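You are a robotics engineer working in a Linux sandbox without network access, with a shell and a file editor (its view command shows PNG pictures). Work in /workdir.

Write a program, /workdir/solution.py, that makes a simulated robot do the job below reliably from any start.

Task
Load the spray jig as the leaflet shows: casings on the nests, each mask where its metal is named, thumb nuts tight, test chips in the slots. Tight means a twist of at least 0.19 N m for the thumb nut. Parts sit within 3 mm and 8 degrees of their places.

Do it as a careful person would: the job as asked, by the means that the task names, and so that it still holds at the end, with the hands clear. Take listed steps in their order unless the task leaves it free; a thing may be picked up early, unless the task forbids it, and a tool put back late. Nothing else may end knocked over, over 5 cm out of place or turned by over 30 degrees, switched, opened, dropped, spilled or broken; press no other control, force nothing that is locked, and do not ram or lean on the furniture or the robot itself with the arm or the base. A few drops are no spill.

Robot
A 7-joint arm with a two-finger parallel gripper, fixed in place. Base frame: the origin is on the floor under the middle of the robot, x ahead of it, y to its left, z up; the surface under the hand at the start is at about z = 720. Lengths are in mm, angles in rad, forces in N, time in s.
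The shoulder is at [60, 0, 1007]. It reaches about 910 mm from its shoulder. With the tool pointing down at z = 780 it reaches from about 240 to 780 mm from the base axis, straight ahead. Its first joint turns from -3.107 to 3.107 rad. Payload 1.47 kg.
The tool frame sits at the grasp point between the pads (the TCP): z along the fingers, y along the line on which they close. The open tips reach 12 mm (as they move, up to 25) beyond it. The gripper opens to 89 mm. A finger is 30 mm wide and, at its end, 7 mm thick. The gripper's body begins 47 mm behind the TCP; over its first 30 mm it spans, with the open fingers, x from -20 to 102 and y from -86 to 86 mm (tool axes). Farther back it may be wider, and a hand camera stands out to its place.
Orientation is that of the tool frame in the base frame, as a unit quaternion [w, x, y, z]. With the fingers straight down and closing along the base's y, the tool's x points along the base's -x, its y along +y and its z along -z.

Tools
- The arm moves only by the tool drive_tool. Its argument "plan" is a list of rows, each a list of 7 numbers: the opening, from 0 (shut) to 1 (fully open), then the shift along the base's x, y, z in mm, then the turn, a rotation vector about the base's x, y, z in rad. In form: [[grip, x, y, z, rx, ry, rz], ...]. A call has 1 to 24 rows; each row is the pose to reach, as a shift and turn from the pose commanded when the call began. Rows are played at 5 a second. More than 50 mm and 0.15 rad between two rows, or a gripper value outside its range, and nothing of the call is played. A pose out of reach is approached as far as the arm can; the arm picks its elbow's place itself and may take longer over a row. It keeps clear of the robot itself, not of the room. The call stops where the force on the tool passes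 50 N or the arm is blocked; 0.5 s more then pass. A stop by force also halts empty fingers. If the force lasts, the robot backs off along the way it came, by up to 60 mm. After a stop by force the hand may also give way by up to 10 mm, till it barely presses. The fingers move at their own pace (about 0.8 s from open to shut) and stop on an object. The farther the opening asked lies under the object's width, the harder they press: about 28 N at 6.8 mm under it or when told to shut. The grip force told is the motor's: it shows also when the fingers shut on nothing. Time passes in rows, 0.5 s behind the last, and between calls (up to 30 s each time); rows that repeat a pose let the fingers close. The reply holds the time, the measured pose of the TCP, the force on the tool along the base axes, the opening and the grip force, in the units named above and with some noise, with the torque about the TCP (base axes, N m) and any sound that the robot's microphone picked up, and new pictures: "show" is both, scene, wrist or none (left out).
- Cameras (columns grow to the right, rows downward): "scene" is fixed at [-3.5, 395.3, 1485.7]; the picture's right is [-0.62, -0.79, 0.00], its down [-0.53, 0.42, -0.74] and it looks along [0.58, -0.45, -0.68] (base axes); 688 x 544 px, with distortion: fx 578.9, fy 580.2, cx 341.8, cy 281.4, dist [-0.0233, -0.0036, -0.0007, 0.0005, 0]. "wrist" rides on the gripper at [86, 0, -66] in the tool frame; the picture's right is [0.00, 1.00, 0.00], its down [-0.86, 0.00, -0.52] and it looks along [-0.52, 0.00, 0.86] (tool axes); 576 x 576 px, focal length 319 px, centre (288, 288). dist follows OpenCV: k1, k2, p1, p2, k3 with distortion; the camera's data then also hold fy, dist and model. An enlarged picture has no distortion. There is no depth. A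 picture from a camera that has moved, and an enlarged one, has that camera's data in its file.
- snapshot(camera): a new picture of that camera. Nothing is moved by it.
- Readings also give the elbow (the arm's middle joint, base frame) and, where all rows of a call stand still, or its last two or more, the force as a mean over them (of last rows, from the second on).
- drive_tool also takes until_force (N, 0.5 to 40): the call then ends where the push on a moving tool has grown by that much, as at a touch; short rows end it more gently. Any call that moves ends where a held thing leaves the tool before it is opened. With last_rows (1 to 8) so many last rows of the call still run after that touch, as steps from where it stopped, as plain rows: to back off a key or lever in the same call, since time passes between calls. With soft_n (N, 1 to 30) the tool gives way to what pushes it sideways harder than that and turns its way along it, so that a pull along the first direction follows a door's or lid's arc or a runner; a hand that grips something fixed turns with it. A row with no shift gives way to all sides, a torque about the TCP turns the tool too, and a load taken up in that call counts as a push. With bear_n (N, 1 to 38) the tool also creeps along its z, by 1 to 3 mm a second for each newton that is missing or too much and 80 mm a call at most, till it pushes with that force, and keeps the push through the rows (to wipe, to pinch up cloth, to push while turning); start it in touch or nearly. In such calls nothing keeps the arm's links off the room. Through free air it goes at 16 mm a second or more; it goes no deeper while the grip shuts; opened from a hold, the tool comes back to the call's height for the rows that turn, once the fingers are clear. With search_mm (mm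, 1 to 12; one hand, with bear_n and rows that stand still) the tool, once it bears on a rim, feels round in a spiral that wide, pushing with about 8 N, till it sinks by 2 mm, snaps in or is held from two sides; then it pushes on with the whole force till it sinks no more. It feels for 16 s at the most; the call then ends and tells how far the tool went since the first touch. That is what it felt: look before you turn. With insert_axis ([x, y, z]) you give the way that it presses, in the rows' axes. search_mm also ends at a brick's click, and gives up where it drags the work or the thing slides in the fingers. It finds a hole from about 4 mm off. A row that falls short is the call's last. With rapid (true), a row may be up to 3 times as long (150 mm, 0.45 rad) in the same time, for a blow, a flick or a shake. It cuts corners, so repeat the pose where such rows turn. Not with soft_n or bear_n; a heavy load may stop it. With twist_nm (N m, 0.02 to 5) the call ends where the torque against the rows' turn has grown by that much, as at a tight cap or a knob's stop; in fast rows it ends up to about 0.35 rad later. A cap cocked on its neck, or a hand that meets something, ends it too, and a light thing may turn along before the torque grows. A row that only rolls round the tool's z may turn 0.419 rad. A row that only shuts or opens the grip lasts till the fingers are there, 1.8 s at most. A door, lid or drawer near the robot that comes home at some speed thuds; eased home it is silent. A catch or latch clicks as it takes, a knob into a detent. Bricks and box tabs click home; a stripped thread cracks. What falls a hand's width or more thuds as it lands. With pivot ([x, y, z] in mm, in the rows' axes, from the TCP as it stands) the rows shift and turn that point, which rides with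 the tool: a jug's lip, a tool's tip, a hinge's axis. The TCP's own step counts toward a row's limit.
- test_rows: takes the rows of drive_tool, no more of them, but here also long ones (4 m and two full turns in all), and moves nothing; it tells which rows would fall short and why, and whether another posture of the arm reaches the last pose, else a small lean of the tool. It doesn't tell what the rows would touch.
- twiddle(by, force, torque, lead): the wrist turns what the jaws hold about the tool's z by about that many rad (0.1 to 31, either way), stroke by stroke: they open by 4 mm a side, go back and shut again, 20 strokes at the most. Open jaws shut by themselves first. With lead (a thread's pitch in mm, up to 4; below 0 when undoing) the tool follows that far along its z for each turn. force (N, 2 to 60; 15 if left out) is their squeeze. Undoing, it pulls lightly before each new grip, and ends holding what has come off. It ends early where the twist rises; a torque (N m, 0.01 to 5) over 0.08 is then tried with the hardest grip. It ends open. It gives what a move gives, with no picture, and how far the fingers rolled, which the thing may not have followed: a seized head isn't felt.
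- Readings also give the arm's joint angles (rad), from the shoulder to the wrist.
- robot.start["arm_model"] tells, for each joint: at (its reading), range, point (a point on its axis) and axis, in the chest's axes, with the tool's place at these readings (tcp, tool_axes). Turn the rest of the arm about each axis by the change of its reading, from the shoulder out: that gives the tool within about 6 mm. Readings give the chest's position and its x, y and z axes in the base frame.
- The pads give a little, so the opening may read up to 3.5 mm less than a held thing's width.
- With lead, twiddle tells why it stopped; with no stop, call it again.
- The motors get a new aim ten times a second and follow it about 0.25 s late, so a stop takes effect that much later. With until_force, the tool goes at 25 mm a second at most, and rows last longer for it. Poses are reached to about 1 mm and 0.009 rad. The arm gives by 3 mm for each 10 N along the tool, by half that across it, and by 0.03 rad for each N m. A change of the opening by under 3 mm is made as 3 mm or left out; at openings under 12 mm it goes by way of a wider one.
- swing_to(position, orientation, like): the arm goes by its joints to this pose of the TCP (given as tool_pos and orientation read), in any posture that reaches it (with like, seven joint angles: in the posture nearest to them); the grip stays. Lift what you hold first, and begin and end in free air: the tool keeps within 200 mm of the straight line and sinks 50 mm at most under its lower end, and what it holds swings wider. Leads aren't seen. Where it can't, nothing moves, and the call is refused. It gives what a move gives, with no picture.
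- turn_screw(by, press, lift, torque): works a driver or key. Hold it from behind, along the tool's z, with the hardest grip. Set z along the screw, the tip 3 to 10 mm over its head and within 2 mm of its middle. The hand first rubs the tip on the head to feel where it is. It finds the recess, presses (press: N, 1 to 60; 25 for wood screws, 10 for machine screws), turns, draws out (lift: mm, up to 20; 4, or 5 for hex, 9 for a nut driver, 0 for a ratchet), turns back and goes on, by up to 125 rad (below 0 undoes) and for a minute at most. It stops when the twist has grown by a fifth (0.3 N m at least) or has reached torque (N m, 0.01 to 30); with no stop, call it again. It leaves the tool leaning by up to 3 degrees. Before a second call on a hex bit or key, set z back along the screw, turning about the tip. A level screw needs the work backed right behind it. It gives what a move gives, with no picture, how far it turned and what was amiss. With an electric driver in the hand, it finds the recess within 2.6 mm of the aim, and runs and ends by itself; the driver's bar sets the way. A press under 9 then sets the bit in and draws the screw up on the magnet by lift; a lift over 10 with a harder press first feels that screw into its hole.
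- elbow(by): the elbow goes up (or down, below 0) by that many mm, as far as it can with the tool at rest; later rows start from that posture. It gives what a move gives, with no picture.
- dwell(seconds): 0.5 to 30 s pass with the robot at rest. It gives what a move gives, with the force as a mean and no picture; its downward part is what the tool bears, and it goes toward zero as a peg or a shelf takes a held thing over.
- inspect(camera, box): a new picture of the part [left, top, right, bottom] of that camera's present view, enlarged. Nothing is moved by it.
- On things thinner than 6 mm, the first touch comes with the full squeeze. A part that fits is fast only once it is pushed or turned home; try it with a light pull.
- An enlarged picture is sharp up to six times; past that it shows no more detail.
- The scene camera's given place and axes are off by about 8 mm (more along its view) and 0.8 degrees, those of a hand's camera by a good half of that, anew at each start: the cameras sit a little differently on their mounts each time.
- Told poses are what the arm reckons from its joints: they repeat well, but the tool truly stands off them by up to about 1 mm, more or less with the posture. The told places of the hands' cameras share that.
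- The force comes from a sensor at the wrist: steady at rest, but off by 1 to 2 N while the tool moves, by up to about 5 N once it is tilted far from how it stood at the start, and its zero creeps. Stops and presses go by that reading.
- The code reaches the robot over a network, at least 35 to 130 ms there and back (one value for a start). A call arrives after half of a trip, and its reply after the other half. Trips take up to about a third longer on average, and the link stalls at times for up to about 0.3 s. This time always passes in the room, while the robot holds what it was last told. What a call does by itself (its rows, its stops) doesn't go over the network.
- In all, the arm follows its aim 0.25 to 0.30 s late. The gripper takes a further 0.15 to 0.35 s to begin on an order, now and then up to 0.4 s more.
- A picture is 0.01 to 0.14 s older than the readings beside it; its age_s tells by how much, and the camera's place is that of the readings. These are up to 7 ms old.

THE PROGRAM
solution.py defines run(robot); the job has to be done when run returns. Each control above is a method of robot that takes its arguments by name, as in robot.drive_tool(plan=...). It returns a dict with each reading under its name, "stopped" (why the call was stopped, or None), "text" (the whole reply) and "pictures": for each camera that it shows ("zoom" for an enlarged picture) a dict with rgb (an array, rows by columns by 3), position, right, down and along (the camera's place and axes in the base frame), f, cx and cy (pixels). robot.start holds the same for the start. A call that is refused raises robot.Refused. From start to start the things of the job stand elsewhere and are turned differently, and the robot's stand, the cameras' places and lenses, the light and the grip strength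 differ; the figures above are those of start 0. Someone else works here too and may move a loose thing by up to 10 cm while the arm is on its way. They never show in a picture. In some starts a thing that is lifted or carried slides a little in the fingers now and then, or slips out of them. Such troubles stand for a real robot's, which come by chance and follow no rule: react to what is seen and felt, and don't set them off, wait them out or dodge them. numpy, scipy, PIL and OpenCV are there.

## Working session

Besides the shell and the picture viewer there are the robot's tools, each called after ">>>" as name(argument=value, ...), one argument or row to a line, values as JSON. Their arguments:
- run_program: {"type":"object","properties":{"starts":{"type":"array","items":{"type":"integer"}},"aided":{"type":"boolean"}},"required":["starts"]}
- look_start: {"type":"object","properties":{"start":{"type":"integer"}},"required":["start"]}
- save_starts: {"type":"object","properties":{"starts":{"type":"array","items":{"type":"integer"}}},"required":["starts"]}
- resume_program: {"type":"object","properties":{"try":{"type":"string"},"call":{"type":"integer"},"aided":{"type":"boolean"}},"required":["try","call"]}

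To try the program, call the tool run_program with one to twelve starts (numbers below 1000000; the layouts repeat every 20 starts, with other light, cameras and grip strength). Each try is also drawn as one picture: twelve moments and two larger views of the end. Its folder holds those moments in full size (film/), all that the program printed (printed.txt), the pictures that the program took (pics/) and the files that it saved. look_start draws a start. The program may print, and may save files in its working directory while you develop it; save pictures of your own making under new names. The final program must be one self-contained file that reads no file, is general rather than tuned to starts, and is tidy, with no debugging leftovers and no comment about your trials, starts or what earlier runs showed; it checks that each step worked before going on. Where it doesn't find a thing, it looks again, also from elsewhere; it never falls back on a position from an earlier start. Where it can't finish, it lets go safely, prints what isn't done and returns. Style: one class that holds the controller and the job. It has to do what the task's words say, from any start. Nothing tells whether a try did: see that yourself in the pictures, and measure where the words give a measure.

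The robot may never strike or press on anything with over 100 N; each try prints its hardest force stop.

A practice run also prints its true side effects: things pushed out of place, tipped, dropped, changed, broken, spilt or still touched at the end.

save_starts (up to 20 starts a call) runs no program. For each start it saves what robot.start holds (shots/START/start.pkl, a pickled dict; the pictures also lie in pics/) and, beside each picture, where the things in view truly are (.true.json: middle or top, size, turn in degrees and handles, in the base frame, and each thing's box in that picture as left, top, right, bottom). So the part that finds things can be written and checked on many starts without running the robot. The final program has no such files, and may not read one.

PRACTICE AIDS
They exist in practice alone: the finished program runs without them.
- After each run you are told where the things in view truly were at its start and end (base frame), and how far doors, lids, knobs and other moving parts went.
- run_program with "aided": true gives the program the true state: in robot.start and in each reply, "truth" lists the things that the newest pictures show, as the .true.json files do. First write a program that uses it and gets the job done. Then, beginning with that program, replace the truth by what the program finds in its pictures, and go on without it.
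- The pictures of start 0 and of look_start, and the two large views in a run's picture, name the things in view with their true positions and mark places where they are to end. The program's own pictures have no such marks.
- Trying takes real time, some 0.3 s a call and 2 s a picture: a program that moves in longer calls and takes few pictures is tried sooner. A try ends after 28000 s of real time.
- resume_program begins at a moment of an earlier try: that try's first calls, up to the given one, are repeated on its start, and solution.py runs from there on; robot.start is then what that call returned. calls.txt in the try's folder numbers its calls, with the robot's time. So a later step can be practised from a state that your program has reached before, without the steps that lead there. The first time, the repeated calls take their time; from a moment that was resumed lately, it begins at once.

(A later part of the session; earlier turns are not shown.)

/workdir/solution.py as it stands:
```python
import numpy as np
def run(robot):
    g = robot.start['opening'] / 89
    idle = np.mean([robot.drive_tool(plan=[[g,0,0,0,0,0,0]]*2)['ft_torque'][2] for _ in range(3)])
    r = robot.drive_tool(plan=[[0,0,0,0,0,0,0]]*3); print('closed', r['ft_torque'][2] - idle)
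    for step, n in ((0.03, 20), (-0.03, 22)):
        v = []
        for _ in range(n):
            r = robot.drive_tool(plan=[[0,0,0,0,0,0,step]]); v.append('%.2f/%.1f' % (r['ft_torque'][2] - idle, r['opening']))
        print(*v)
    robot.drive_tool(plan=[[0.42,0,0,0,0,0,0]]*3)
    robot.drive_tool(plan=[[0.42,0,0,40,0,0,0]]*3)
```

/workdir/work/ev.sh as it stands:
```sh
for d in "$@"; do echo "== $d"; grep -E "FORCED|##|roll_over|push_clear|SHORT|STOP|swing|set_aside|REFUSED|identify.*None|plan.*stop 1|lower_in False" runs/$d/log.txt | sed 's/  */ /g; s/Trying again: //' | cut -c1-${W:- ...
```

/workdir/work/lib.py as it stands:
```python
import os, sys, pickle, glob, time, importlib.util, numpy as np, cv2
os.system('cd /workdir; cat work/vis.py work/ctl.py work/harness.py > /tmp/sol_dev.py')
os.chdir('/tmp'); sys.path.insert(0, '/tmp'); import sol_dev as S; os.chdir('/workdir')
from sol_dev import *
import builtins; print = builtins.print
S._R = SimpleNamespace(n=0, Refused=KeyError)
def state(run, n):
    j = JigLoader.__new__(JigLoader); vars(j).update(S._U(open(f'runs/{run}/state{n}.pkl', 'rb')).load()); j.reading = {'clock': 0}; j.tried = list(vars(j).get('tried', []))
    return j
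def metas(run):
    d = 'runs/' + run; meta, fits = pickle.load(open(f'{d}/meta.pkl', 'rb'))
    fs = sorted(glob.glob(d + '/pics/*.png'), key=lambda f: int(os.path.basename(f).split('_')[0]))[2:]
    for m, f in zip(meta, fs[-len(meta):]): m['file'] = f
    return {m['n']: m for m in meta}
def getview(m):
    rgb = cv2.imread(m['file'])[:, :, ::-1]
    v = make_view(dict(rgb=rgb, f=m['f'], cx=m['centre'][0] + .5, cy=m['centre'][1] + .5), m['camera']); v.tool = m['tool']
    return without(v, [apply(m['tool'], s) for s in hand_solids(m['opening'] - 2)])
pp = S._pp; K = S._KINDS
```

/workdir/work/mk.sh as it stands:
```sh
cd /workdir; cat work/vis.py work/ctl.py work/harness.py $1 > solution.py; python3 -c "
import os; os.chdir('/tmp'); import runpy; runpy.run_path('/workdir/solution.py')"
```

>>> resume_program(
  try="042_start48",
  call=380,
)

```text
start 48: the program ran to its end; ended at 924 s after 48 calls; force stops 0; side effects: none; picture: runs/044_start48/film.png
truly, at the start (base frame, mm): white casing middle [725.0, 290.0, 735.0], turned -82.0 degrees; white casing middle [725.0, 220.0, 735.0], turned -100.0 degrees; white casing middle [655.0, 290.0, 735.0], turned -87.0 degrees; white casing middle [655.0, 220.0, 735.0], turned 82.0 degrees; white casing middle [585.0, 290.0, 735.0], turned 95.0 degrees; white casing middle [585.0, 220.0, 735.0], turned 86.0 degrees; brass spray mask middle [665.0, -402.0, 739.0], turned -88.0 degrees; steel spray mask middle [665.0, -487.0, 739.0], turned -92.0 degrees; copper spray mask middle [665.0, -317.0, 739.0], turned -89.0 degrees; test chip middle [510.0, 280.0, 751.0], turned -90.0 degrees; test chip middle [510.0, 230.0, 751.0], turned -90.0 degrees; thumb nut middle [540.0, -315.0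, 736.0], turned -90.0 degrees; thumb nut middle [540.0, -377.0, 736.0], turned -90.0 degrees; thumb nut middle [540.0, -439.0, 736.0], turned -90.0 degrees
truly, at the end (base frame, mm): white casing middle [658.0, -105.0, 750.0], turned -90.0 degrees; white casing middle [658.0, -190.0, 750.0], turned -89.0 degrees; white casing middle [603.0, -20.0, 750.0], turned 90.0 degrees; white casing middle [602.0, -105.0, 750.0], turned 90.0 degrees; white casing middle [602.0, -190.0, 750.0], turned 90.0 degrees; brass spray mask middle [630.0, -20.0, 749.0], turned -90.0 degrees; steel spray mask middle [630.0, -105.0, 749.0], turned -91.0 degrees; copper spray mask middle [629.0, -190.0, 749.0], turned -90.0 degrees; test chip middle [510.0, 280.0, 751.0], turned -90.0 degrees; test chip middle [510.0, 230.0, 751.0], turned -90.0 degrees; thumb nut middle [630.0, -190.0, 768.0], turned -140.0 degrees; thumb nut middle [630.0, -105.0, 768.0], turned -128.0 degrees; thumb nut middle [540.0, -439.0, 736.0], turned -90.0 degrees; spray jig middle [625.0, -105.0, 747.0], turned -90.0 degrees; spray jig board middle [625.0, -95.0, 733.0], turned -90.0 degrees; leaflet middle [942.0, -195.0, 853.0], turned -92.0 degrees
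closed -0.030000000000000002
-0.18/23.9 -0.22/23.9 -0.25/23.9 -0.25/23.9 -0.20/23.9 -0.25/23.9 -0.21/23.9 -0.15/23.9 -0.23/23.9 -0.22/23.9 -0.20/23.9 -0.13/23.9 -0.15/23.9 -0.15/23.9 -0.13/23.9 -0.17/23.9 -0.15/23.9 -0.12/23.9 -0.13/23.9 -0.14/23.9
0.11/23.9 0.10/23.9 0.16/23.9 0.12/23.9 0.11/23.9 0.17/23.9 0.19/23.9 0.13/23.9 0.18/23.9 0.17/23.9 0.18/23.9 0.14/23.9 0.21/23.9 0.16/23.9 0.24/23.9 0.24/23.9 0.27/23.9 0.25/23.9 0.26/23.9 0.26/23.9 0.34/23.9 0.35/23.9
```

```bash
cd /workdir && sh work/mk.sh
```

```text
(no output)
```

>>> run_program(
  starts=[50,51,52,53,54,55,56,57,58,59],
)

```text
start 50: the program ran to its end; ended at 1212 s after 472 calls; force stops 0; side effects: none; picture: runs/045_start50/film.png
truly, at the start (base frame, mm): white casing middle [725.0, 290.0, 735.0], turned -82.0 degrees; white casing middle [725.0, 220.0, 735.0], turned -100.0 degrees; white casing middle [655.0, 290.0, 735.0], turned -87.0 degrees; white casing middle [655.0, 220.0, 735.0], turned 82.0 degrees; white casing middle [585.0, 290.0, 735.0], turned 95.0 degrees; white casing middle [585.0, 220.0, 735.0], turned 86.0 degrees; brass spray mask middle [665.0, -402.0, 739.0], turned -88.0 degrees; steel spray mask middle [665.0, -487.0, 739.0], turned -92.0 degrees; copper spray mask middle [665.0, -317.0, 739.0], turned -89.0 degrees; test chip middle [510.0, 280.0, 751.0], turned -90.0 degrees; test chip middle [510.0, 230.0, 751.0], turned -90.0 degrees; thumb nut middle [540.0, -315.0, 736.0], turned -90.0 degrees; thumb nut middle [540.0, -377.0, 736.0], turned -90.0 degrees; thumb nut middle [540.0, -439.0, 736.0], turned -90.0 degrees; spray jig board middle [625.0, -95.0, 733.0], turned -90.0 degrees; spray jig middle [625.0, -105.0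, 747.0], turned -90.0 degrees
truly, at the end (base frame, mm): white casing middle [657.0, -106.0, 750.0], turned -90.0 degrees; white casing middle [658.0, -21.0, 750.0], turned -90.0 degrees; white casing middle [657.0, -191.0, 750.0], turned -90.0 degrees; white casing middle [602.0, -20.0, 750.0], turned 89.0 degrees; white casing middle [602.0, -105.0, 750.0], turned 90.0 degrees; white casing middle [601.0, -190.0, 750.0], turned 90.0 degrees; brass spray mask middle [630.0, -20.0, 749.0], turned -91.0 degrees; steel spray mask middle [630.0, -106.0, 749.0], turned -91.0 degrees; copper spray mask middle [630.0, -191.0, 749.0], turned -90.0 degrees; test chip middle [630.0, 32.0, 760.0], turned 0.0 degrees; test chip middle [629.0, -243.0, 760.0], turned 180.0 degrees; thumb nut middle [629.0, -190.0, 768.0], turned -175.0 degrees; thumb nut middle [630.0, -105.0, 768.0], turned -142.0 degrees; thumb nut middle [630.0, -20.0, 768.0], turned -131.0 degrees; spray jig middle [625.0, -105.0, 747.0], turned -90.0 degrees; spray jig board middle [625.0, -95.0, 733.0], turned -90.0 degrees
Trying again: the casing is not as it was
The jig is loaded.

start 51: the program ran to its end; ended at 1292 s after 528 calls; force stops 0; side effects: none; picture: runs/045_start51/film.png
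truly, at the start (base frame, mm): white casing middle [725.0, 290.0, 735.0], turned -82.0 degrees; white casing middle [725.0, 220.0, 735.0], turned -100.0 degrees; white casing middle [655.0, 290.0, 735.0], turned -87.0 degrees; white casing middle [655.0, 220.0, 735.0], turned 82.0 degrees; white casing middle [585.0, 290.0, 735.0], turned 95.0 degrees; white casing middle [585.0, 220.0, 735.0], turned 86.0 degrees; brass spray mask middle [665.0, -402.0, 739.0], turned -88.0 degrees; steel spray mask middle [665.0, -487.0, 739.0], turned -92.0 degrees; copper spray mask middle [665.0, -317.0, 739.0], turned -89.0 degrees; test chip middle [510.0, 280.0, 751.0], turned -90.0 degrees; test chip middle [510.0, 230.0, 751.0], turned -90.0 degrees; thumb nut middle [540.0, -315.0, 736.0], turned -90.0 degrees; thumb nut middle [540.0, -377.0, 736.0], turned -90.0 degrees; spray jig middle [625.0, -105.0, 747.0], turned -90.0 degrees; spray jig board middle [625.0, -95.0, 733.0], turned -90.0 degrees
truly, at the end (base frame, mm): white casing middle [657.0, -105.0, 750.0], turned -90.0 degrees; white casing middle [658.0, -21.0, 750.0], turned -91.0 degrees; white casing middle [657.0, -191.0, 750.0], turned -91.0 degrees; white casing middle [602.0, -20.0, 750.0], turned 90.0 degrees; white casing middle [602.0, -105.0, 750.0], turned 90.0 degrees; white casing middle [601.0, -190.0, 750.0], turned 90.0 degrees; brass spray mask middle [630.0, -20.0, 749.0], turned -91.0 degrees; steel spray mask middle [630.0, -105.0, 749.0], turned -91.0 degrees; copper spray mask middle [629.0, -190.0, 749.0], turned -91.0 degrees; test chip middle [630.0, 32.0, 760.0], turned 0.0 degrees; test chip middle [629.0, -243.0, 760.0], turned 180.0 degrees; thumb nut middle [629.0,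 -190.0, 768.0], turned 119.0 degrees; thumb nut middle [630.0, -105.0, 768.0], turned -177.0 degrees; thumb nut middle [630.0, -20.0, 768.0], turned -140.0 degrees; spray jig middle [625.0, -105.0, 747.0], turned -90.0 degrees; spray jig board middle [625.0, -95.0, 733.0], turned -90.0 degrees
Trying again: the casing slipped out of the fingers
Trying again: the thumb nut slipped out of the fingers
Trying again: the thumb nut was set down to be gripped anew
Trying again: the thumb nut was set down to be gripped anew
The jig is loaded.

start 52: the program ran to its end; ended at 1045 s after 410 calls; force stops 0; side effects: none; picture: runs/045_start52/film.png
truly, at the start (base frame, mm): white casing middle [725.0, 290.0, 735.0], turned -82.0 degrees; white casing middle [725.0, 220.0, 735.0], turned -100.0 degrees; white casing middle [655.0, 290.0, 735.0], turned -87.0 degrees; white casing middle [655.0, 220.0, 735.0], turned 82.0 degrees; white casing middle [585.0, 290.0, 735.0], turned 95.0 degrees; white casing middle [585.0, 220.0, 735.0], turned 86.0 degrees; brass spray mask middle [665.0, -402.0, 739.0], turned -88.0 degrees; steel spray mask middle [665.0, -487.0, 739.0], turned -92.0 degrees; test chip middle [510.0, 280.0, 751.0], turned -90.0 degrees; test chip middle [510.0, 230.0, 751.0], turned -90.0 degrees; thumb nut middle [540.0, -315.0, 736.0], turned -90.0 degrees; thumb nut middle [540.0, -377.0, 736.0], turned -90.0 degrees; thumb nut middle [540.0, -439.0, 736.0], turned -90.0 degrees
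truly, at the end (base frame, mm): white casing middle [656.0, -105.0, 750.0], turned -91.0 degrees; white casing middle [657.0, -20.0, 750.0], turned -90.0 degrees; white casing middle [657.0, -190.0, 750.0], turned -90.0 degrees; white casing middle [602.0, -20.0, 750.0], turned 90.0 degrees; white casing middle [601.0, -104.0, 750.0], turned 89.0 degrees; white casing middle [601.0, -189.0, 750.0], turned 89.0 degrees; brass spray mask middle [629.0, -20.0, 749.0], turned -91.0 degrees; steel spray mask middle [629.0, -105.0, 749.0], turned -91.0 degrees; copper spray mask middle [629.0, -190.0, 749.0], turned -91.0 degrees; test chip middle [630.0, 33.0, 760.0], turned 0.0 degrees; test chip middle [628.0, -242.0, 760.0], turned 180.0 degrees; thumb nut middle [629.0, -190.0, 768.0], turned -150.0 degrees; thumb nut middle [629.0, -105.0, 768.0], turned -145.0 degrees; thumb nut middle [629.0, -20.0, 768.0], turned -144.0 degrees; spray jig middle [624.0, -105.0, 747.0], turned -90.0 degrees; spray jig board middle [625.0, -95.0, 733.0], turned -90.0 degrees
The jig is loaded.

start 53: the program ran to its end; ended at 1135 s after 429 calls; force stops 0; side effects: none; picture: runs/045_start53/film.png
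truly, at the start (base frame, mm): white casing middle [725.0, 290.0, 735.0], turned -82.0 degrees; white casing middle [725.0, 220.0, 735.0], turned -100.0 degrees; white casing middle [655.0, 290.0, 735.0], turned -87.0 degrees; white casing middle [655.0, 220.0, 735.0], turned 82.0 degrees; white casing middle [585.0, 290.0, 735.0], turned 95.0 degrees; white casing middle [585.0, 220.0, 735.0], turned 86.0 degrees; brass spray mask middle [665.0, -402.0, 739.0], turned -88.0 degrees; steel spray mask middle [665.0, -487.0, 739.0], turned -92.0 degrees; copper spray mask middle [665.0, -317.0, 739.0], turned -89.0 degrees; test chip middle [510.0, 280.0, 751.0], turned -90.0 degrees; test chip middle [510.0, 230.0, 751.0], turned -90.0 degrees; thumb nut middle [540.0, -315.0, 736.0], turned -90.0 degrees; thumb nut middle [540.0, -377.0, 736.0], turned -90.0 degrees; thumb nut middle [540.0, -439.0, 736.0], turned -90.0 degrees; spray jig middle [625.0, -105.0, 747.0], turned -90.0 degrees
truly, at the end (base frame, mm): white casing middle [658.0, -105.0, 750.0], turned -90.0 degrees; white casing middle [658.0, -20.0, 750.0], turned -90.0 degrees; white casing middle [657.0, -190.0, 750.0], turned -90.0 degrees; white casing middle [602.0, -20.0, 750.0], turned 90.0 degrees; white casing middle [602.0, -105.0, 750.0], turned 90.0 degrees; white casing middle [602.0, -190.0, 750.0], turned 90.0 degrees; brass spray mask middle [630.0, -20.0, 749.0], turned -91.0 degrees; steel spray mask middle [630.0, -106.0, 749.0], turned -90.0 degrees; copper spray mask middle [630.0, -190.0, 749.0], turned -90.0 degrees; test chip middle [630.0, 32.0, 760.0], turned 0.0 degrees; test chip middle [629.0, -242.0, 760.0], turned 180.0 degrees; thumb nut middle [630.0, -190.0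, 768.0], turned -150.0 degrees; thumb nut middle [630.0, -105.0, 768.0], turned -142.0 degrees; thumb nut middle [630.0, -20.0, 768.0], turned -138.0 degrees; spray jig middle [625.0, -105.0, 747.0], turned -90.0 degrees; spray jig board middle [625.0, -95.0, 733.0], turned -90.0 degrees
The jig is loaded.

start 54: the program ran to its end; ended at 1094 s after 414 calls; force stops 0; side effects: none; picture: runs/045_start54/film.png
truly, at the start (base frame, mm): white casing middle [725.0, 290.0, 735.0], turned -82.0 degrees; white casing middle [725.0, 220.0, 735.0], turned -100.0 degrees; white casing middle [655.0, 290.0, 735.0], turned -87.0 degrees; white casing middle [655.0, 220.0, 735.0], turned 82.0 degrees; white casing middle [585.0, 290.0, 735.0], turned 95.0 degrees; white casing middle [585.0, 220.0, 735.0], turned 86.0 degrees; brass spray mask middle [665.0, -402.0, 739.0], turned -88.0 degrees; steel spray mask middle [665.0, -487.0, 739.0], turned -92.0 degrees; copper spray mask middle [665.0, -317.0, 739.0], turned -89.0 degrees; test chip middle [510.0, 280.0, 751.0], turned -90.0 degrees; test chip middle [510.0, 230.0, 751.0], turned -90.0 degrees; thumb nut middle [540.0, -315.0, 736.0], turned -90.0 degrees; thumb nut middle [540.0, -377.0, 736.0], turned -90.0 degrees; thumb nut middle [540.0, -439.0, 736.0], turned -90.0 degrees; spray jig middle [625.0, -105.0, 747.0], turned -90.0 degrees; spray jig board middle [625.0, -95.0, 733.0], turned -90.0 degrees
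truly, at the end (base frame, mm): white casing middle [657.0, -105.0, 750.0], turned -90.0 degrees; white casing middle [657.0, -21.0, 750.0], turned -90.0 degrees; white casing middle [657.0, -191.0, 750.0], turned -90.0 degrees; white casing middle [602.0, -20.0, 750.0], turned 90.0 degrees; white casing middle [602.0, -105.0, 750.0], turned 90.0 degrees; white casing middle [601.0, -190.0, 750.0], turned 90.0 degrees; brass spray mask middle [630.0, -20.0, 749.0], turned -91.0 degrees; steel spray mask middle [630.0, -106.0, 749.0], turned -90.0 degrees; copper spray mask middle [630.0, -191.0, 749.0], turned -90.0 degrees; test chip middle [629.0, 32.0, 760.0], turned 0.0 degrees; test chip middle [629.0, -242.0, 760.0], turned 180.0 degrees; thumb nut middle [629.0, -190.0, 768.0], turned -150.0 degrees; thumb nut middle [629.0, -105.0, 768.0], turned -140.0 degrees; thumb nut middle [629.0, -20.0, 768.0], turned -141.0 degrees; spray jig middle [624.0, -105.0, 747.0], turned -90.0 degrees; spray jig board middle [625.0, -95.0, 733.0], turned -90.0 degrees
The jig is loaded.

start 55: the program ran to its end; ended at 1162 s after 457 calls; force stops 0; side effects: none; picture: runs/045_start55/film.png
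truly, at the start (base frame, mm): white casing middle [725.0, 290.0, 735.0], turned -82.0 degrees; white casing middle [725.0, 220.0, 735.0], turned -100.0 degrees; white casing middle [655.0, 290.0, 735.0], turned -87.0 degrees; white casing middle [655.0, 220.0, 735.0], turned 82.0 degrees; white casing middle [585.0, 290.0, 735.0], turned 95.0 degrees; white casing middle [585.0, 220.0, 735.0], turned 86.0 degrees; brass spray mask middle [665.0, -402.0, 739.0], turned -88.0 degrees; steel spray mask middle [665.0, -487.0, 739.0], turned -92.0 degrees; copper spray mask middle [665.0, -317.0, 739.0], turned -89.0 degrees; test chip middle [510.0, 280.0, 751.0], turned -90.0 degrees; test chip middle [510.0, 230.0, 751.0], turned -90.0 degrees; thumb nut middle [540.0, -315.0, 736.0], turned -90.0 degrees; thumb nut middle [540.0, -377.0, 736.0], turned -90.0 degrees; thumb nut middle [540.0, -439.0, 736.0], turned -90.0 degrees; spray jig middle [625.0, -105.0, 747.0], turned -90.0 degrees; spray jig board middle [625.0, -95.0, 733.0], turned -90.0 degrees
truly, at the end (base frame, mm): white casing middle [658.0, -105.0, 750.0], turned -90.0 degrees; white casing middle [658.0, -20.0, 750.0], turned -90.0 degrees; white casing middle [657.0, -190.0, 750.0], turned -92.0 degrees; white casing middle [602.0, -20.0, 750.0], turned 90.0 degrees; white casing middle [602.0, -105.0, 750.0], turned 90.0 degrees; white casing middle [602.0, -190.0, 750.0], turned 90.0 degrees; brass spray mask middle [630.0, -20.0, 749.0], turned -91.0 degrees; steel spray mask middle [630.0, -105.0, 749.0], turned -90.0 degrees; copper spray mask middle [630.0, -190.0, 749.0], turned -91.0 degrees; test chip middle [630.0, 32.0, 760.0], turned 0.0 degrees; test chip middle [629.0,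 -242.0, 760.0], turned 180.0 degrees; thumb nut middle [630.0, -190.0, 768.0], turned -154.0 degrees; thumb nut middle [630.0, -105.0, 768.0], turned -136.0 degrees; thumb nut middle [630.0, -20.0, 768.0], turned -133.0 degrees; spray jig middle [625.0, -105.0, 747.0], turned -90.0 degrees; spray jig board middle [625.0, -95.0, 733.0], turned -90.0 degrees
Trying again: the casing is not as it was
The jig is loaded.

start 56: the program ran to its end; ended at 1262 s after 527 calls; force stops 0; side effects: none; picture: runs/045_start56/film.png
truly, at the start (base frame, mm): white casing middle [725.0, 290.0, 735.0], turned -82.0 degrees; white casing middle [725.0, 220.0, 735.0], turned -100.0 degrees; white casing middle [655.0, 290.0, 735.0], turned -87.0 degrees; white casing middle [655.0, 220.0, 735.0], turned 82.0 degrees; white casing middle [585.0, 290.0, 735.0], turned 95.0 degrees; white casing middle [585.0, 220.0, 735.0], turned 86.0 degrees; brass spray mask middle [665.0, -402.0, 739.0], turned -88.0 degrees; steel spray mask middle [665.0, -487.0, 739.0], turned -92.0 degrees; copper spray mask middle [665.0, -317.0, 739.0], turned -89.0 degrees; test chip middle [510.0, 280.0, 751.0], turned -90.0 degrees; test chip middle [510.0, 230.0, 751.0], turned -90.0 degrees; thumb nut middle [540.0, -315.0, 736.0], turned -90.0 degrees; thumb nut middle [540.0, -377.0, 736.0], turned -90.0 degrees; thumb nut middle [540.0, -439.0, 736.0], turned -90.0 degrees; spray jig middle [625.0, -105.0, 747.0], turned -90.0 degrees; spray jig board middle [625.0, -95.0, 733.0], turned -90.0 degrees
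truly, at the end (base frame, mm): white casing middle [658.0, -106.0, 750.0], turned -91.0 degrees; white casing middle [658.0, -21.0, 750.0], turned -90.0 degrees; white casing middle [658.0, -191.0, 750.0], turned -90.0 degrees; white casing middle [602.0, -20.0, 750.0], turned 90.0 degrees; white casing middle [602.0, -106.0, 750.0], turned 90.0 degrees; white casing middle [602.0, -190.0, 750.0], turned 90.0 degrees; brass spray mask middle [631.0, -21.0, 749.0], turned -91.0 degrees; steel spray mask middle [630.0, -105.0, 749.0], turned -90.0 degrees; copper spray mask middle [631.0, -191.0, 749.0], turned -90.0 degrees; test chip middle [630.0, 32.0, 760.0], turned 0.0 degrees; test chip middle [630.0, -243.0, 760.0], turned 180.0 degrees; thumb nut middle [630.0, -191.0, 768.0], turned -155.0 degrees; thumb nut middle [630.0, -106.0, 768.0], turned -138.0 degrees; thumb nut middle [630.0, -21.0, 768.0], turned 47.0 degrees; spray jig middle [625.0, -106.0, 747.0], turned -90.0 degrees; spray jig board middle [625.0, -95.0, 733.0], turned -90.0 degrees
Trying again: the casing slipped out of the fingers
Trying again: the copper mask slipped out of the fingers
Trying again: the thumb nut slipped out of the fingers
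solution.py:1634: UserWarning: Gimbal lock detected. Setting third angle to zero since it is not possible to uniquely determine all angles.
  msg = after(self, a, r, _FITS[n:], before)
Trying again: the thumb nut was set down to be gripped anew
The jig is loaded.

start 57: the program ran to its end; ended at 1111 s after 421 calls; force stops 0; side effects: none; picture: runs/045_start57/film.png
truly, at the start (base frame, mm): white casing middle [725.0, 290.0, 735.0], turned -82.0 degrees; white casing middle [725.0, 220.0, 735.0], turned -100.0 degrees; white casing middle [655.0, 290.0, 735.0], turned -87.0 degrees; white casing middle [655.0, 220.0, 735.0], turned 82.0 degrees; white casing middle [585.0, 290.0, 735.0], turned 95.0 degrees; white casing middle [585.0, 220.0, 735.0], turned 86.0 degrees; brass spray mask middle [665.0, -402.0, 739.0], turned -88.0 degrees; steel spray mask middle [665.0, -487.0, 739.0], turned -92.0 degrees; copper spray mask middle [665.0, -317.0, 739.0], turned -89.0 degrees; test chip middle [510.0, 280.0, 751.0], turned -90.0 degrees; test chip middle [510.0, 230.0, 751.0], turned -90.0 degrees; thumb nut middle [540.0, -315.0, 736.0], turned -90.0 degrees; thumb nut middle [540.0, -377.0, 736.0], turned -90.0 degrees; thumb nut middle [540.0, -439.0, 736.0], turned -90.0 degrees; spray jig middle [625.0, -105.0, 747.0], turned -90.0 degrees; spray jig board middle [625.0, -95.0, 733.0], turned -90.0 degrees
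truly, at the end (base frame, mm): white casing middle [658.0, -105.0, 750.0], turned -90.0 degrees; white casing middle [658.0, -20.0, 750.0], turned -90.0 degrees; white casing middle [658.0, -190.0, 750.0], turned -89.0 degrees; white casing middle [602.0, -20.0, 750.0], turned 90.0 degrees; white casing middle [602.0, -105.0, 750.0], turned 90.0 degrees; white casing middle [602.0, -190.0, 750.0], turned 90.0 degrees; brass spray mask middle [630.0, -20.0, 749.0], turned -91.0 degrees; steel spray mask middle [630.0, -105.0, 749.0], turned -91.0 degrees; copper spray mask middle [630.0, -190.0, 749.0], turned -91.0 degrees; test chip middle [630.0, 32.0, 760.0], turned 0.0 degrees; test chip middle [630.0, -241.0, 760.0], turned 180.0 degrees; thumb nut middle [630.0, -190.0, 768.0], turned -158.0 degrees; thumb nut middle [630.0, -105.0, 768.0], turned -141.0 degrees; thumb nut middle [630.0, -20.0, 768.0], turned -144.0 degrees; spray jig middle [625.0, -105.0, 747.0], turned -90.0 degrees; spray jig board middle [625.0, -95.0, 733.0], turned -90.0 degrees
The jig is loaded.

start 58: the program ran to its end; ended at 1182 s after 454 calls; force stops 0; side effects: none; picture: runs/045_start58/film.png
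truly, at the start (base frame, mm): white casing middle [725.0, 290.0, 735.0], turned -82.0 degrees; white casing middle [725.0, 220.0, 735.0], turned -100.0 degrees; white casing middle [655.0, 290.0, 735.0], turned -87.0 degrees; white casing middle [655.0, 220.0, 735.0], turned 82.0 degrees; white casing middle [585.0, 290.0, 735.0], turned 95.0 degrees; white casing middle [585.0, 220.0, 735.0], turned 86.0 degrees; brass spray mask middle [665.0, -402.0, 739.0], turned -88.0 degrees; steel spray mask middle [665.0, -487.0, 739.0], turned -92.0 degrees; copper spray mask middle [665.0, -317.0, 739.0], turned -89.0 degrees; test chip middle [510.0, 280.0, 751.0], turned -90.0 degrees; test chip middle [510.0, 230.0, 751.0], turned -90.0 degrees; thumb nut middle [540.0, -315.0, 736.0], turned -90.0 degrees; thumb nut middle [540.0, -377.0, 736.0], turned -90.0 degrees; thumb nut middle [540.0, -439.0, 736.0], turned -90.0 degrees; spray jig middle [625.0, -105.0, 747.0], turned -90.0 degrees; spray jig board middle [625.0, -95.0, 733.0], turned -90.0 degrees
truly, at the end (base frame, mm): white casing middle [657.0, -105.0, 750.0], turned -90.0 degrees; white casing middle [657.0, -190.0, 750.0], turned -90.0 degrees; white casing middle [658.0, -20.0, 750.0], turned -90.0 degrees; white casing middle [602.0, -20.0, 750.0], turned 90.0 degrees; white casing middle [602.0, -105.0, 750.0], turned 90.0 degrees; white casing middle [602.0, -190.0, 750.0], turned 90.0 degrees; brass spray mask middle [630.0, -20.0, 749.0], turned -91.0 degrees; steel spray mask middle [630.0, -105.0, 749.0], turned -91.0 degrees; copper spray mask middle [630.0, -190.0, 749.0], turned -91.0 degrees; test chip middle [630.0, 32.0, 760.0], turned 0.0 degrees; test chip middle [630.0,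 -242.0, 760.0], turned 179.0 degrees; thumb nut middle [630.0, -190.0, 768.0], turned -165.0 degrees; thumb nut middle [630.0, -105.0, 768.0], turned -141.0 degrees; thumb nut middle [630.0, -20.0, 768.0], turned -141.0 degrees; spray jig middle [625.0, -105.0, 747.0], turned -90.0 degrees; spray jig board middle [625.0, -95.0, 733.0], turned -90.0 degrees
Trying again: the casing is not as it was
The jig is loaded.

start 59: the program ran to its end; ended at 1152 s after 468 calls; force stops 0; side effects: none; picture: runs/045_start59/film.png
truly, at the start (base frame, mm): white casing middle [725.0, 290.0, 735.0], turned -82.0 degrees; white casing middle [725.0, 220.0, 735.0], turned -100.0 degrees; white casing middle [655.0, 290.0, 735.0], turned -87.0 degrees; white casing middle [655.0, 220.0, 735.0], turned 82.0 degrees; white casing middle [585.0, 290.0, 735.0], turned 95.0 degrees; white casing middle [585.0, 220.0, 735.0], turned 86.0 degrees; brass spray mask middle [665.0, -402.0, 739.0], turned -88.0 degrees; steel spray mask middle [665.0, -487.0, 739.0], turned -92.0 degrees; copper spray mask middle [665.0, -317.0, 739.0], turned -89.0 degrees; test chip middle [510.0, 280.0, 751.0], turned -90.0 degrees; test chip middle [510.0, 230.0, 751.0], turned -90.0 degrees; thumb nut middle [540.0, -315.0, 736.0], turned -90.0 degrees; thumb nut middle [540.0, -377.0, 736.0], turned -90.0 degrees; thumb nut middle [540.0, -439.0, 736.0], turned -90.0 degrees; spray jig middle [625.0, -105.0, 747.0], turned -90.0 degrees; spray jig board middle [625.0, -95.0, 733.0], turned -90.0 degrees
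truly, at the end (base frame, mm): white casing middle [658.0, -105.0, 750.0], turned -90.0 degrees; white casing middle [658.0, -21.0, 750.0], turned -91.0 degrees; white casing middle [658.0, -190.0, 750.0], turned -90.0 degrees; white casing middle [603.0, -20.0, 750.0], turned 90.0 degrees; white casing middle [602.0, -105.0, 750.0], turned 90.0 degrees; white casing middle [602.0, -190.0, 750.0], turned 90.0 degrees; brass spray mask middle [630.0, -20.0, 749.0], turned -91.0 degrees; steel spray mask middle [630.0, -105.0, 749.0], turned -90.0 degrees; copper spray mask middle [630.0, -190.0, 749.0], turned -91.0 degrees; test chip middle [630.0, 32.0, 760.0], turned 0.0 degrees; test chip middle [630.0, -242.0, 760.0], turned 180.0 degrees; thumb nut middle [630.0, -190.0, 768.0], turned -176.0 degrees; thumb nut middle [630.0, -105.0, 768.0], turned -146.0 degrees; thumb nut middle [630.0, -20.0, 768.0], turned -138.0 degrees; spray jig middle [625.0, -105.0, 747.0], turned -90.0 degrees; spray jig board middle [625.0, -95.0, 733.0], turned -90.0 degrees
Trying again: the casing slipped out of the fingers
Trying again: the steel mask slipped out of the fingers
The jig is loaded.
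```

```bash
cd /workdir; for s in 51 56; do echo == $s; grep -E "nut|twiddle|twist|tighten|catch" runs/045_start$s/log.txt | sed 's/  */ /g' | cut -c1-140 | awk -v s=$s '(s==51 && NR<=24) || (s==56 && NR>=17)'; done; cd work; python3 - <<'E'
from lib import *
ims=[]
for run in ('045_start51','045_start56'):
    M=metas(run); m=M[max(M)]; im=cv2.imread(m['file']); ims.append(cv2.resize(im[130:310,80:500],None,fx=2.5,fy=2.5,interpolation=cv2.INTER_CUBIC))
cv2.imwrite('work/v.png',np.vstack(ims))
E
```

```text
== 51
395/261 plan thumb nut [ 541.2 -313.7 736.7 0. 0. -4.8] -> [ 630.8 -188. 773.9 0. 0. 0.2] stop 0 26 [0. 0. 2.] in [ 0. -0. 20.8] head/lean [
434/286 catch_thread True [ -1.09 0.56 21.36 -142.31 108.7 -2.33] [3.6, -1.8, -2.3]
501/289 twiddle [629.7, -187.8, 789.2] 17.977 7 [0.3, -0.8, -0.3] q7 2.923 op 36.7 None
565/291 twiddle [630.5, -187.7, 788.9] 15.708 6 [-0.2, -0.6, -0.1] q7 2.932 op 37.2 None
601/293 twiddle [629.9, -187.6, 791.1] 3.578 4 [-0.3, -0.3, 0.1] q7 1.143 op 37.2 the twist at the wrist rose to the torque asked for
 twist 0.34 25.5 28.2 -0.13 stopped in row 15: the torque grew by the amount asked; the commanded 
 twist 0.34 25.5 27.8 -0.12 stopped in row 3: the torque grew by the amount asked; the commanded p
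617/300 tighten True [ 629.8 -188.2 793.5 179.8 -0.2 -50.9] 35.6
620/303 plan thumb nut [ 540.9 -375.9 736.7 0. 0. 1. ] -> [ 629.9 -103.8 774.5 0. 0. 15.3] stop 0 26 [0. 0. 2.] in [ 0. 0. 21.8] head/lean [
## Trying again: the thumb nut slipped out of the fingers
652/324 identify thumb nut [ 556. -219. 739.] [ 512.2 -270.2 741.6 86.5 72.6 -114.1] [0.85 0.84 0.83 0.82 0.72 0.68]
652/324 search_near thumb nut True (array([ 512.3, -270.1, 741. , 0. , 90. , 158.6]), False)
657/326 plan thumb nut [ 512.3 -270.1 741. 0. 90. 158.6] -> [ 495.3 -308.1 742.5 180. 74. -90. ] stop 1 26 [0. 0. 2.] in [ 2. 0. 23.5] head/
## Trying again: the thumb nut was set down to be gripped anew
696/351 identify thumb nut [ 495. -308. 739.] [ 495.3 -312.3 741.1 -90.6 -27. 0.9] [0.87 0.86 0.85 0.73 0.72 0.71]
696/351 search_near thumb nut True (array([ 495.5, -312.4, 741. , -180. , 90. , -89.5]), False)
701/353 plan thumb nut [ 495.5 -312.4 741. -180. 90. -89.5] -> [ 495.3 -308.1 739.4 0. 25.8 120. ] stop 1 26 [0. 0. 2.] in [-1.5 0. 23.1] he
## Trying again: the thumb nut was set down to be gripped anew
743/379 identify thumb nut [ 495. -308. 739.] [ 500.3 -318.7 738.1 1.5 0.4 133.7] [0.94 0.93 0.56 0.55]
743/379 search_near thumb nut True (array([ 500.3, -318.7, 736.7, 0. , 0. , 134.4]), False)
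748/381 plan thumb nut [ 500.3 -318.7 736.7 0. 0. 134.4] -> [ 629.9 -103.3 774. 0. 0. 150.3] stop 0 26 [0. 0. 2.] in [-0. -0. 21.8] head/lea
790/409 catch_thread True [ -0.09 -0.18 21.67 158.32 -85.16 0.54] [0.0, -1.2, 1.0]
858/412 twiddle [629.4, -103.6, 788.9] 18.151 7 [0.1, -0.6, 0.0] q7 2.948 op 36.7 None
921/414 twiddle [630.4, -103.9, 789.6] 15.708 6 [0.1, -0.8, 0.3] q7 2.906 op 36.3 None
== 56
850/365 plan thumb nut [ 539.2 -440.3 735.2 0. 0. 1.2] -> [630.7 -21.7 773.7 0. 0. 14.8] stop 0 26 [0. 0. 2.] in [ 0. -0. 20.8] head/lean [(
## Trying again: the thumb nut slipped out of the fingers
887/389 identify thumb nut [ 530. -249. 737.] [ 546.6 -268.9 739.1 -89.5 54.4 -80.8] [0.88 0.87 0.86 0.85 0.76 0.75]
887/389 search_near thumb nut True (array([ 546.6, -268.9, 739.5, -8.9, 90. , 0. ]), False)
892/391 plan thumb nut [ 546.6 -268.9 739.5 -8.9 90. 0. ] -> [ 494.6 -311.1 737.9 -0. 25.8 -90. ] stop 1 26 [0. 0. 2.] in [-8. 0. 23.7] head
## Trying again: the thumb nut was set down to be gripped anew
938/419 identify thumb nut [ 495. -311. 737.] [ 493.5 -306.6 735.9 2.4 1.9 17.2] [0.93 0.92 0.91 0.63]
938/419 search_near thumb nut True (array([ 493.8, -306.7, 735.2, 0. , 0. , 13.7]), False)
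944/421 plan thumb nut [ 493.8 -306.7 735.2 0. 0. 13.7] -> [630.7 -20.9 773.3 0. 0. 29.8] stop 0 26 [0. 0. 2.] in [-0. -0. 21.8] head/lean [
985/450 catch_thread True [ -0.52 -0.13 20.89 153.69 -93.69 -0.72] [4.4, -1.8, -4.5]
1052/453 twiddle [630.1, -21.0, 794.1] 17.977 7 [0.3, 0.6, 0.6] q7 3.033 op 37.2 None
1114/455 twiddle [630.0, -21.1, 791.7] 15.708 6 [0.1, 0.8, 0.5] q7 3.021 op 36.4 None
1142/457 twiddle [629.9, -21.5, 791.1] 2.723 3 [0.1, 0.8, 0.7] q7 2.487 op 36.4 the twist at the wrist rose to the torque asked for
 twist 0.34 25.5 27.9 0.14 
1158/462 tighten False [ 629.7 -21. 792.9 -180. -0.1 -48.1] 35.6
1172/464 twiddle [630.8, -21.9, 791.9] 0.017 2 [0.1, 0.9, 0.7] q7 0.901 op 38.5 the twist at the wrist rose to the torque asked for
 twist 0.32 23.9 28.3 -0.04 stopped in row 9: the torque grew by the amount asked; the commanded p
 twist 0.32 23.9 27.6 -0.23 stopped in row 3: the torque grew by the amount asked; the commanded p
1184/471 tighten True [ 630.6 -21.4 792.5 -179.9 0.2 -20.6] 36.4
```

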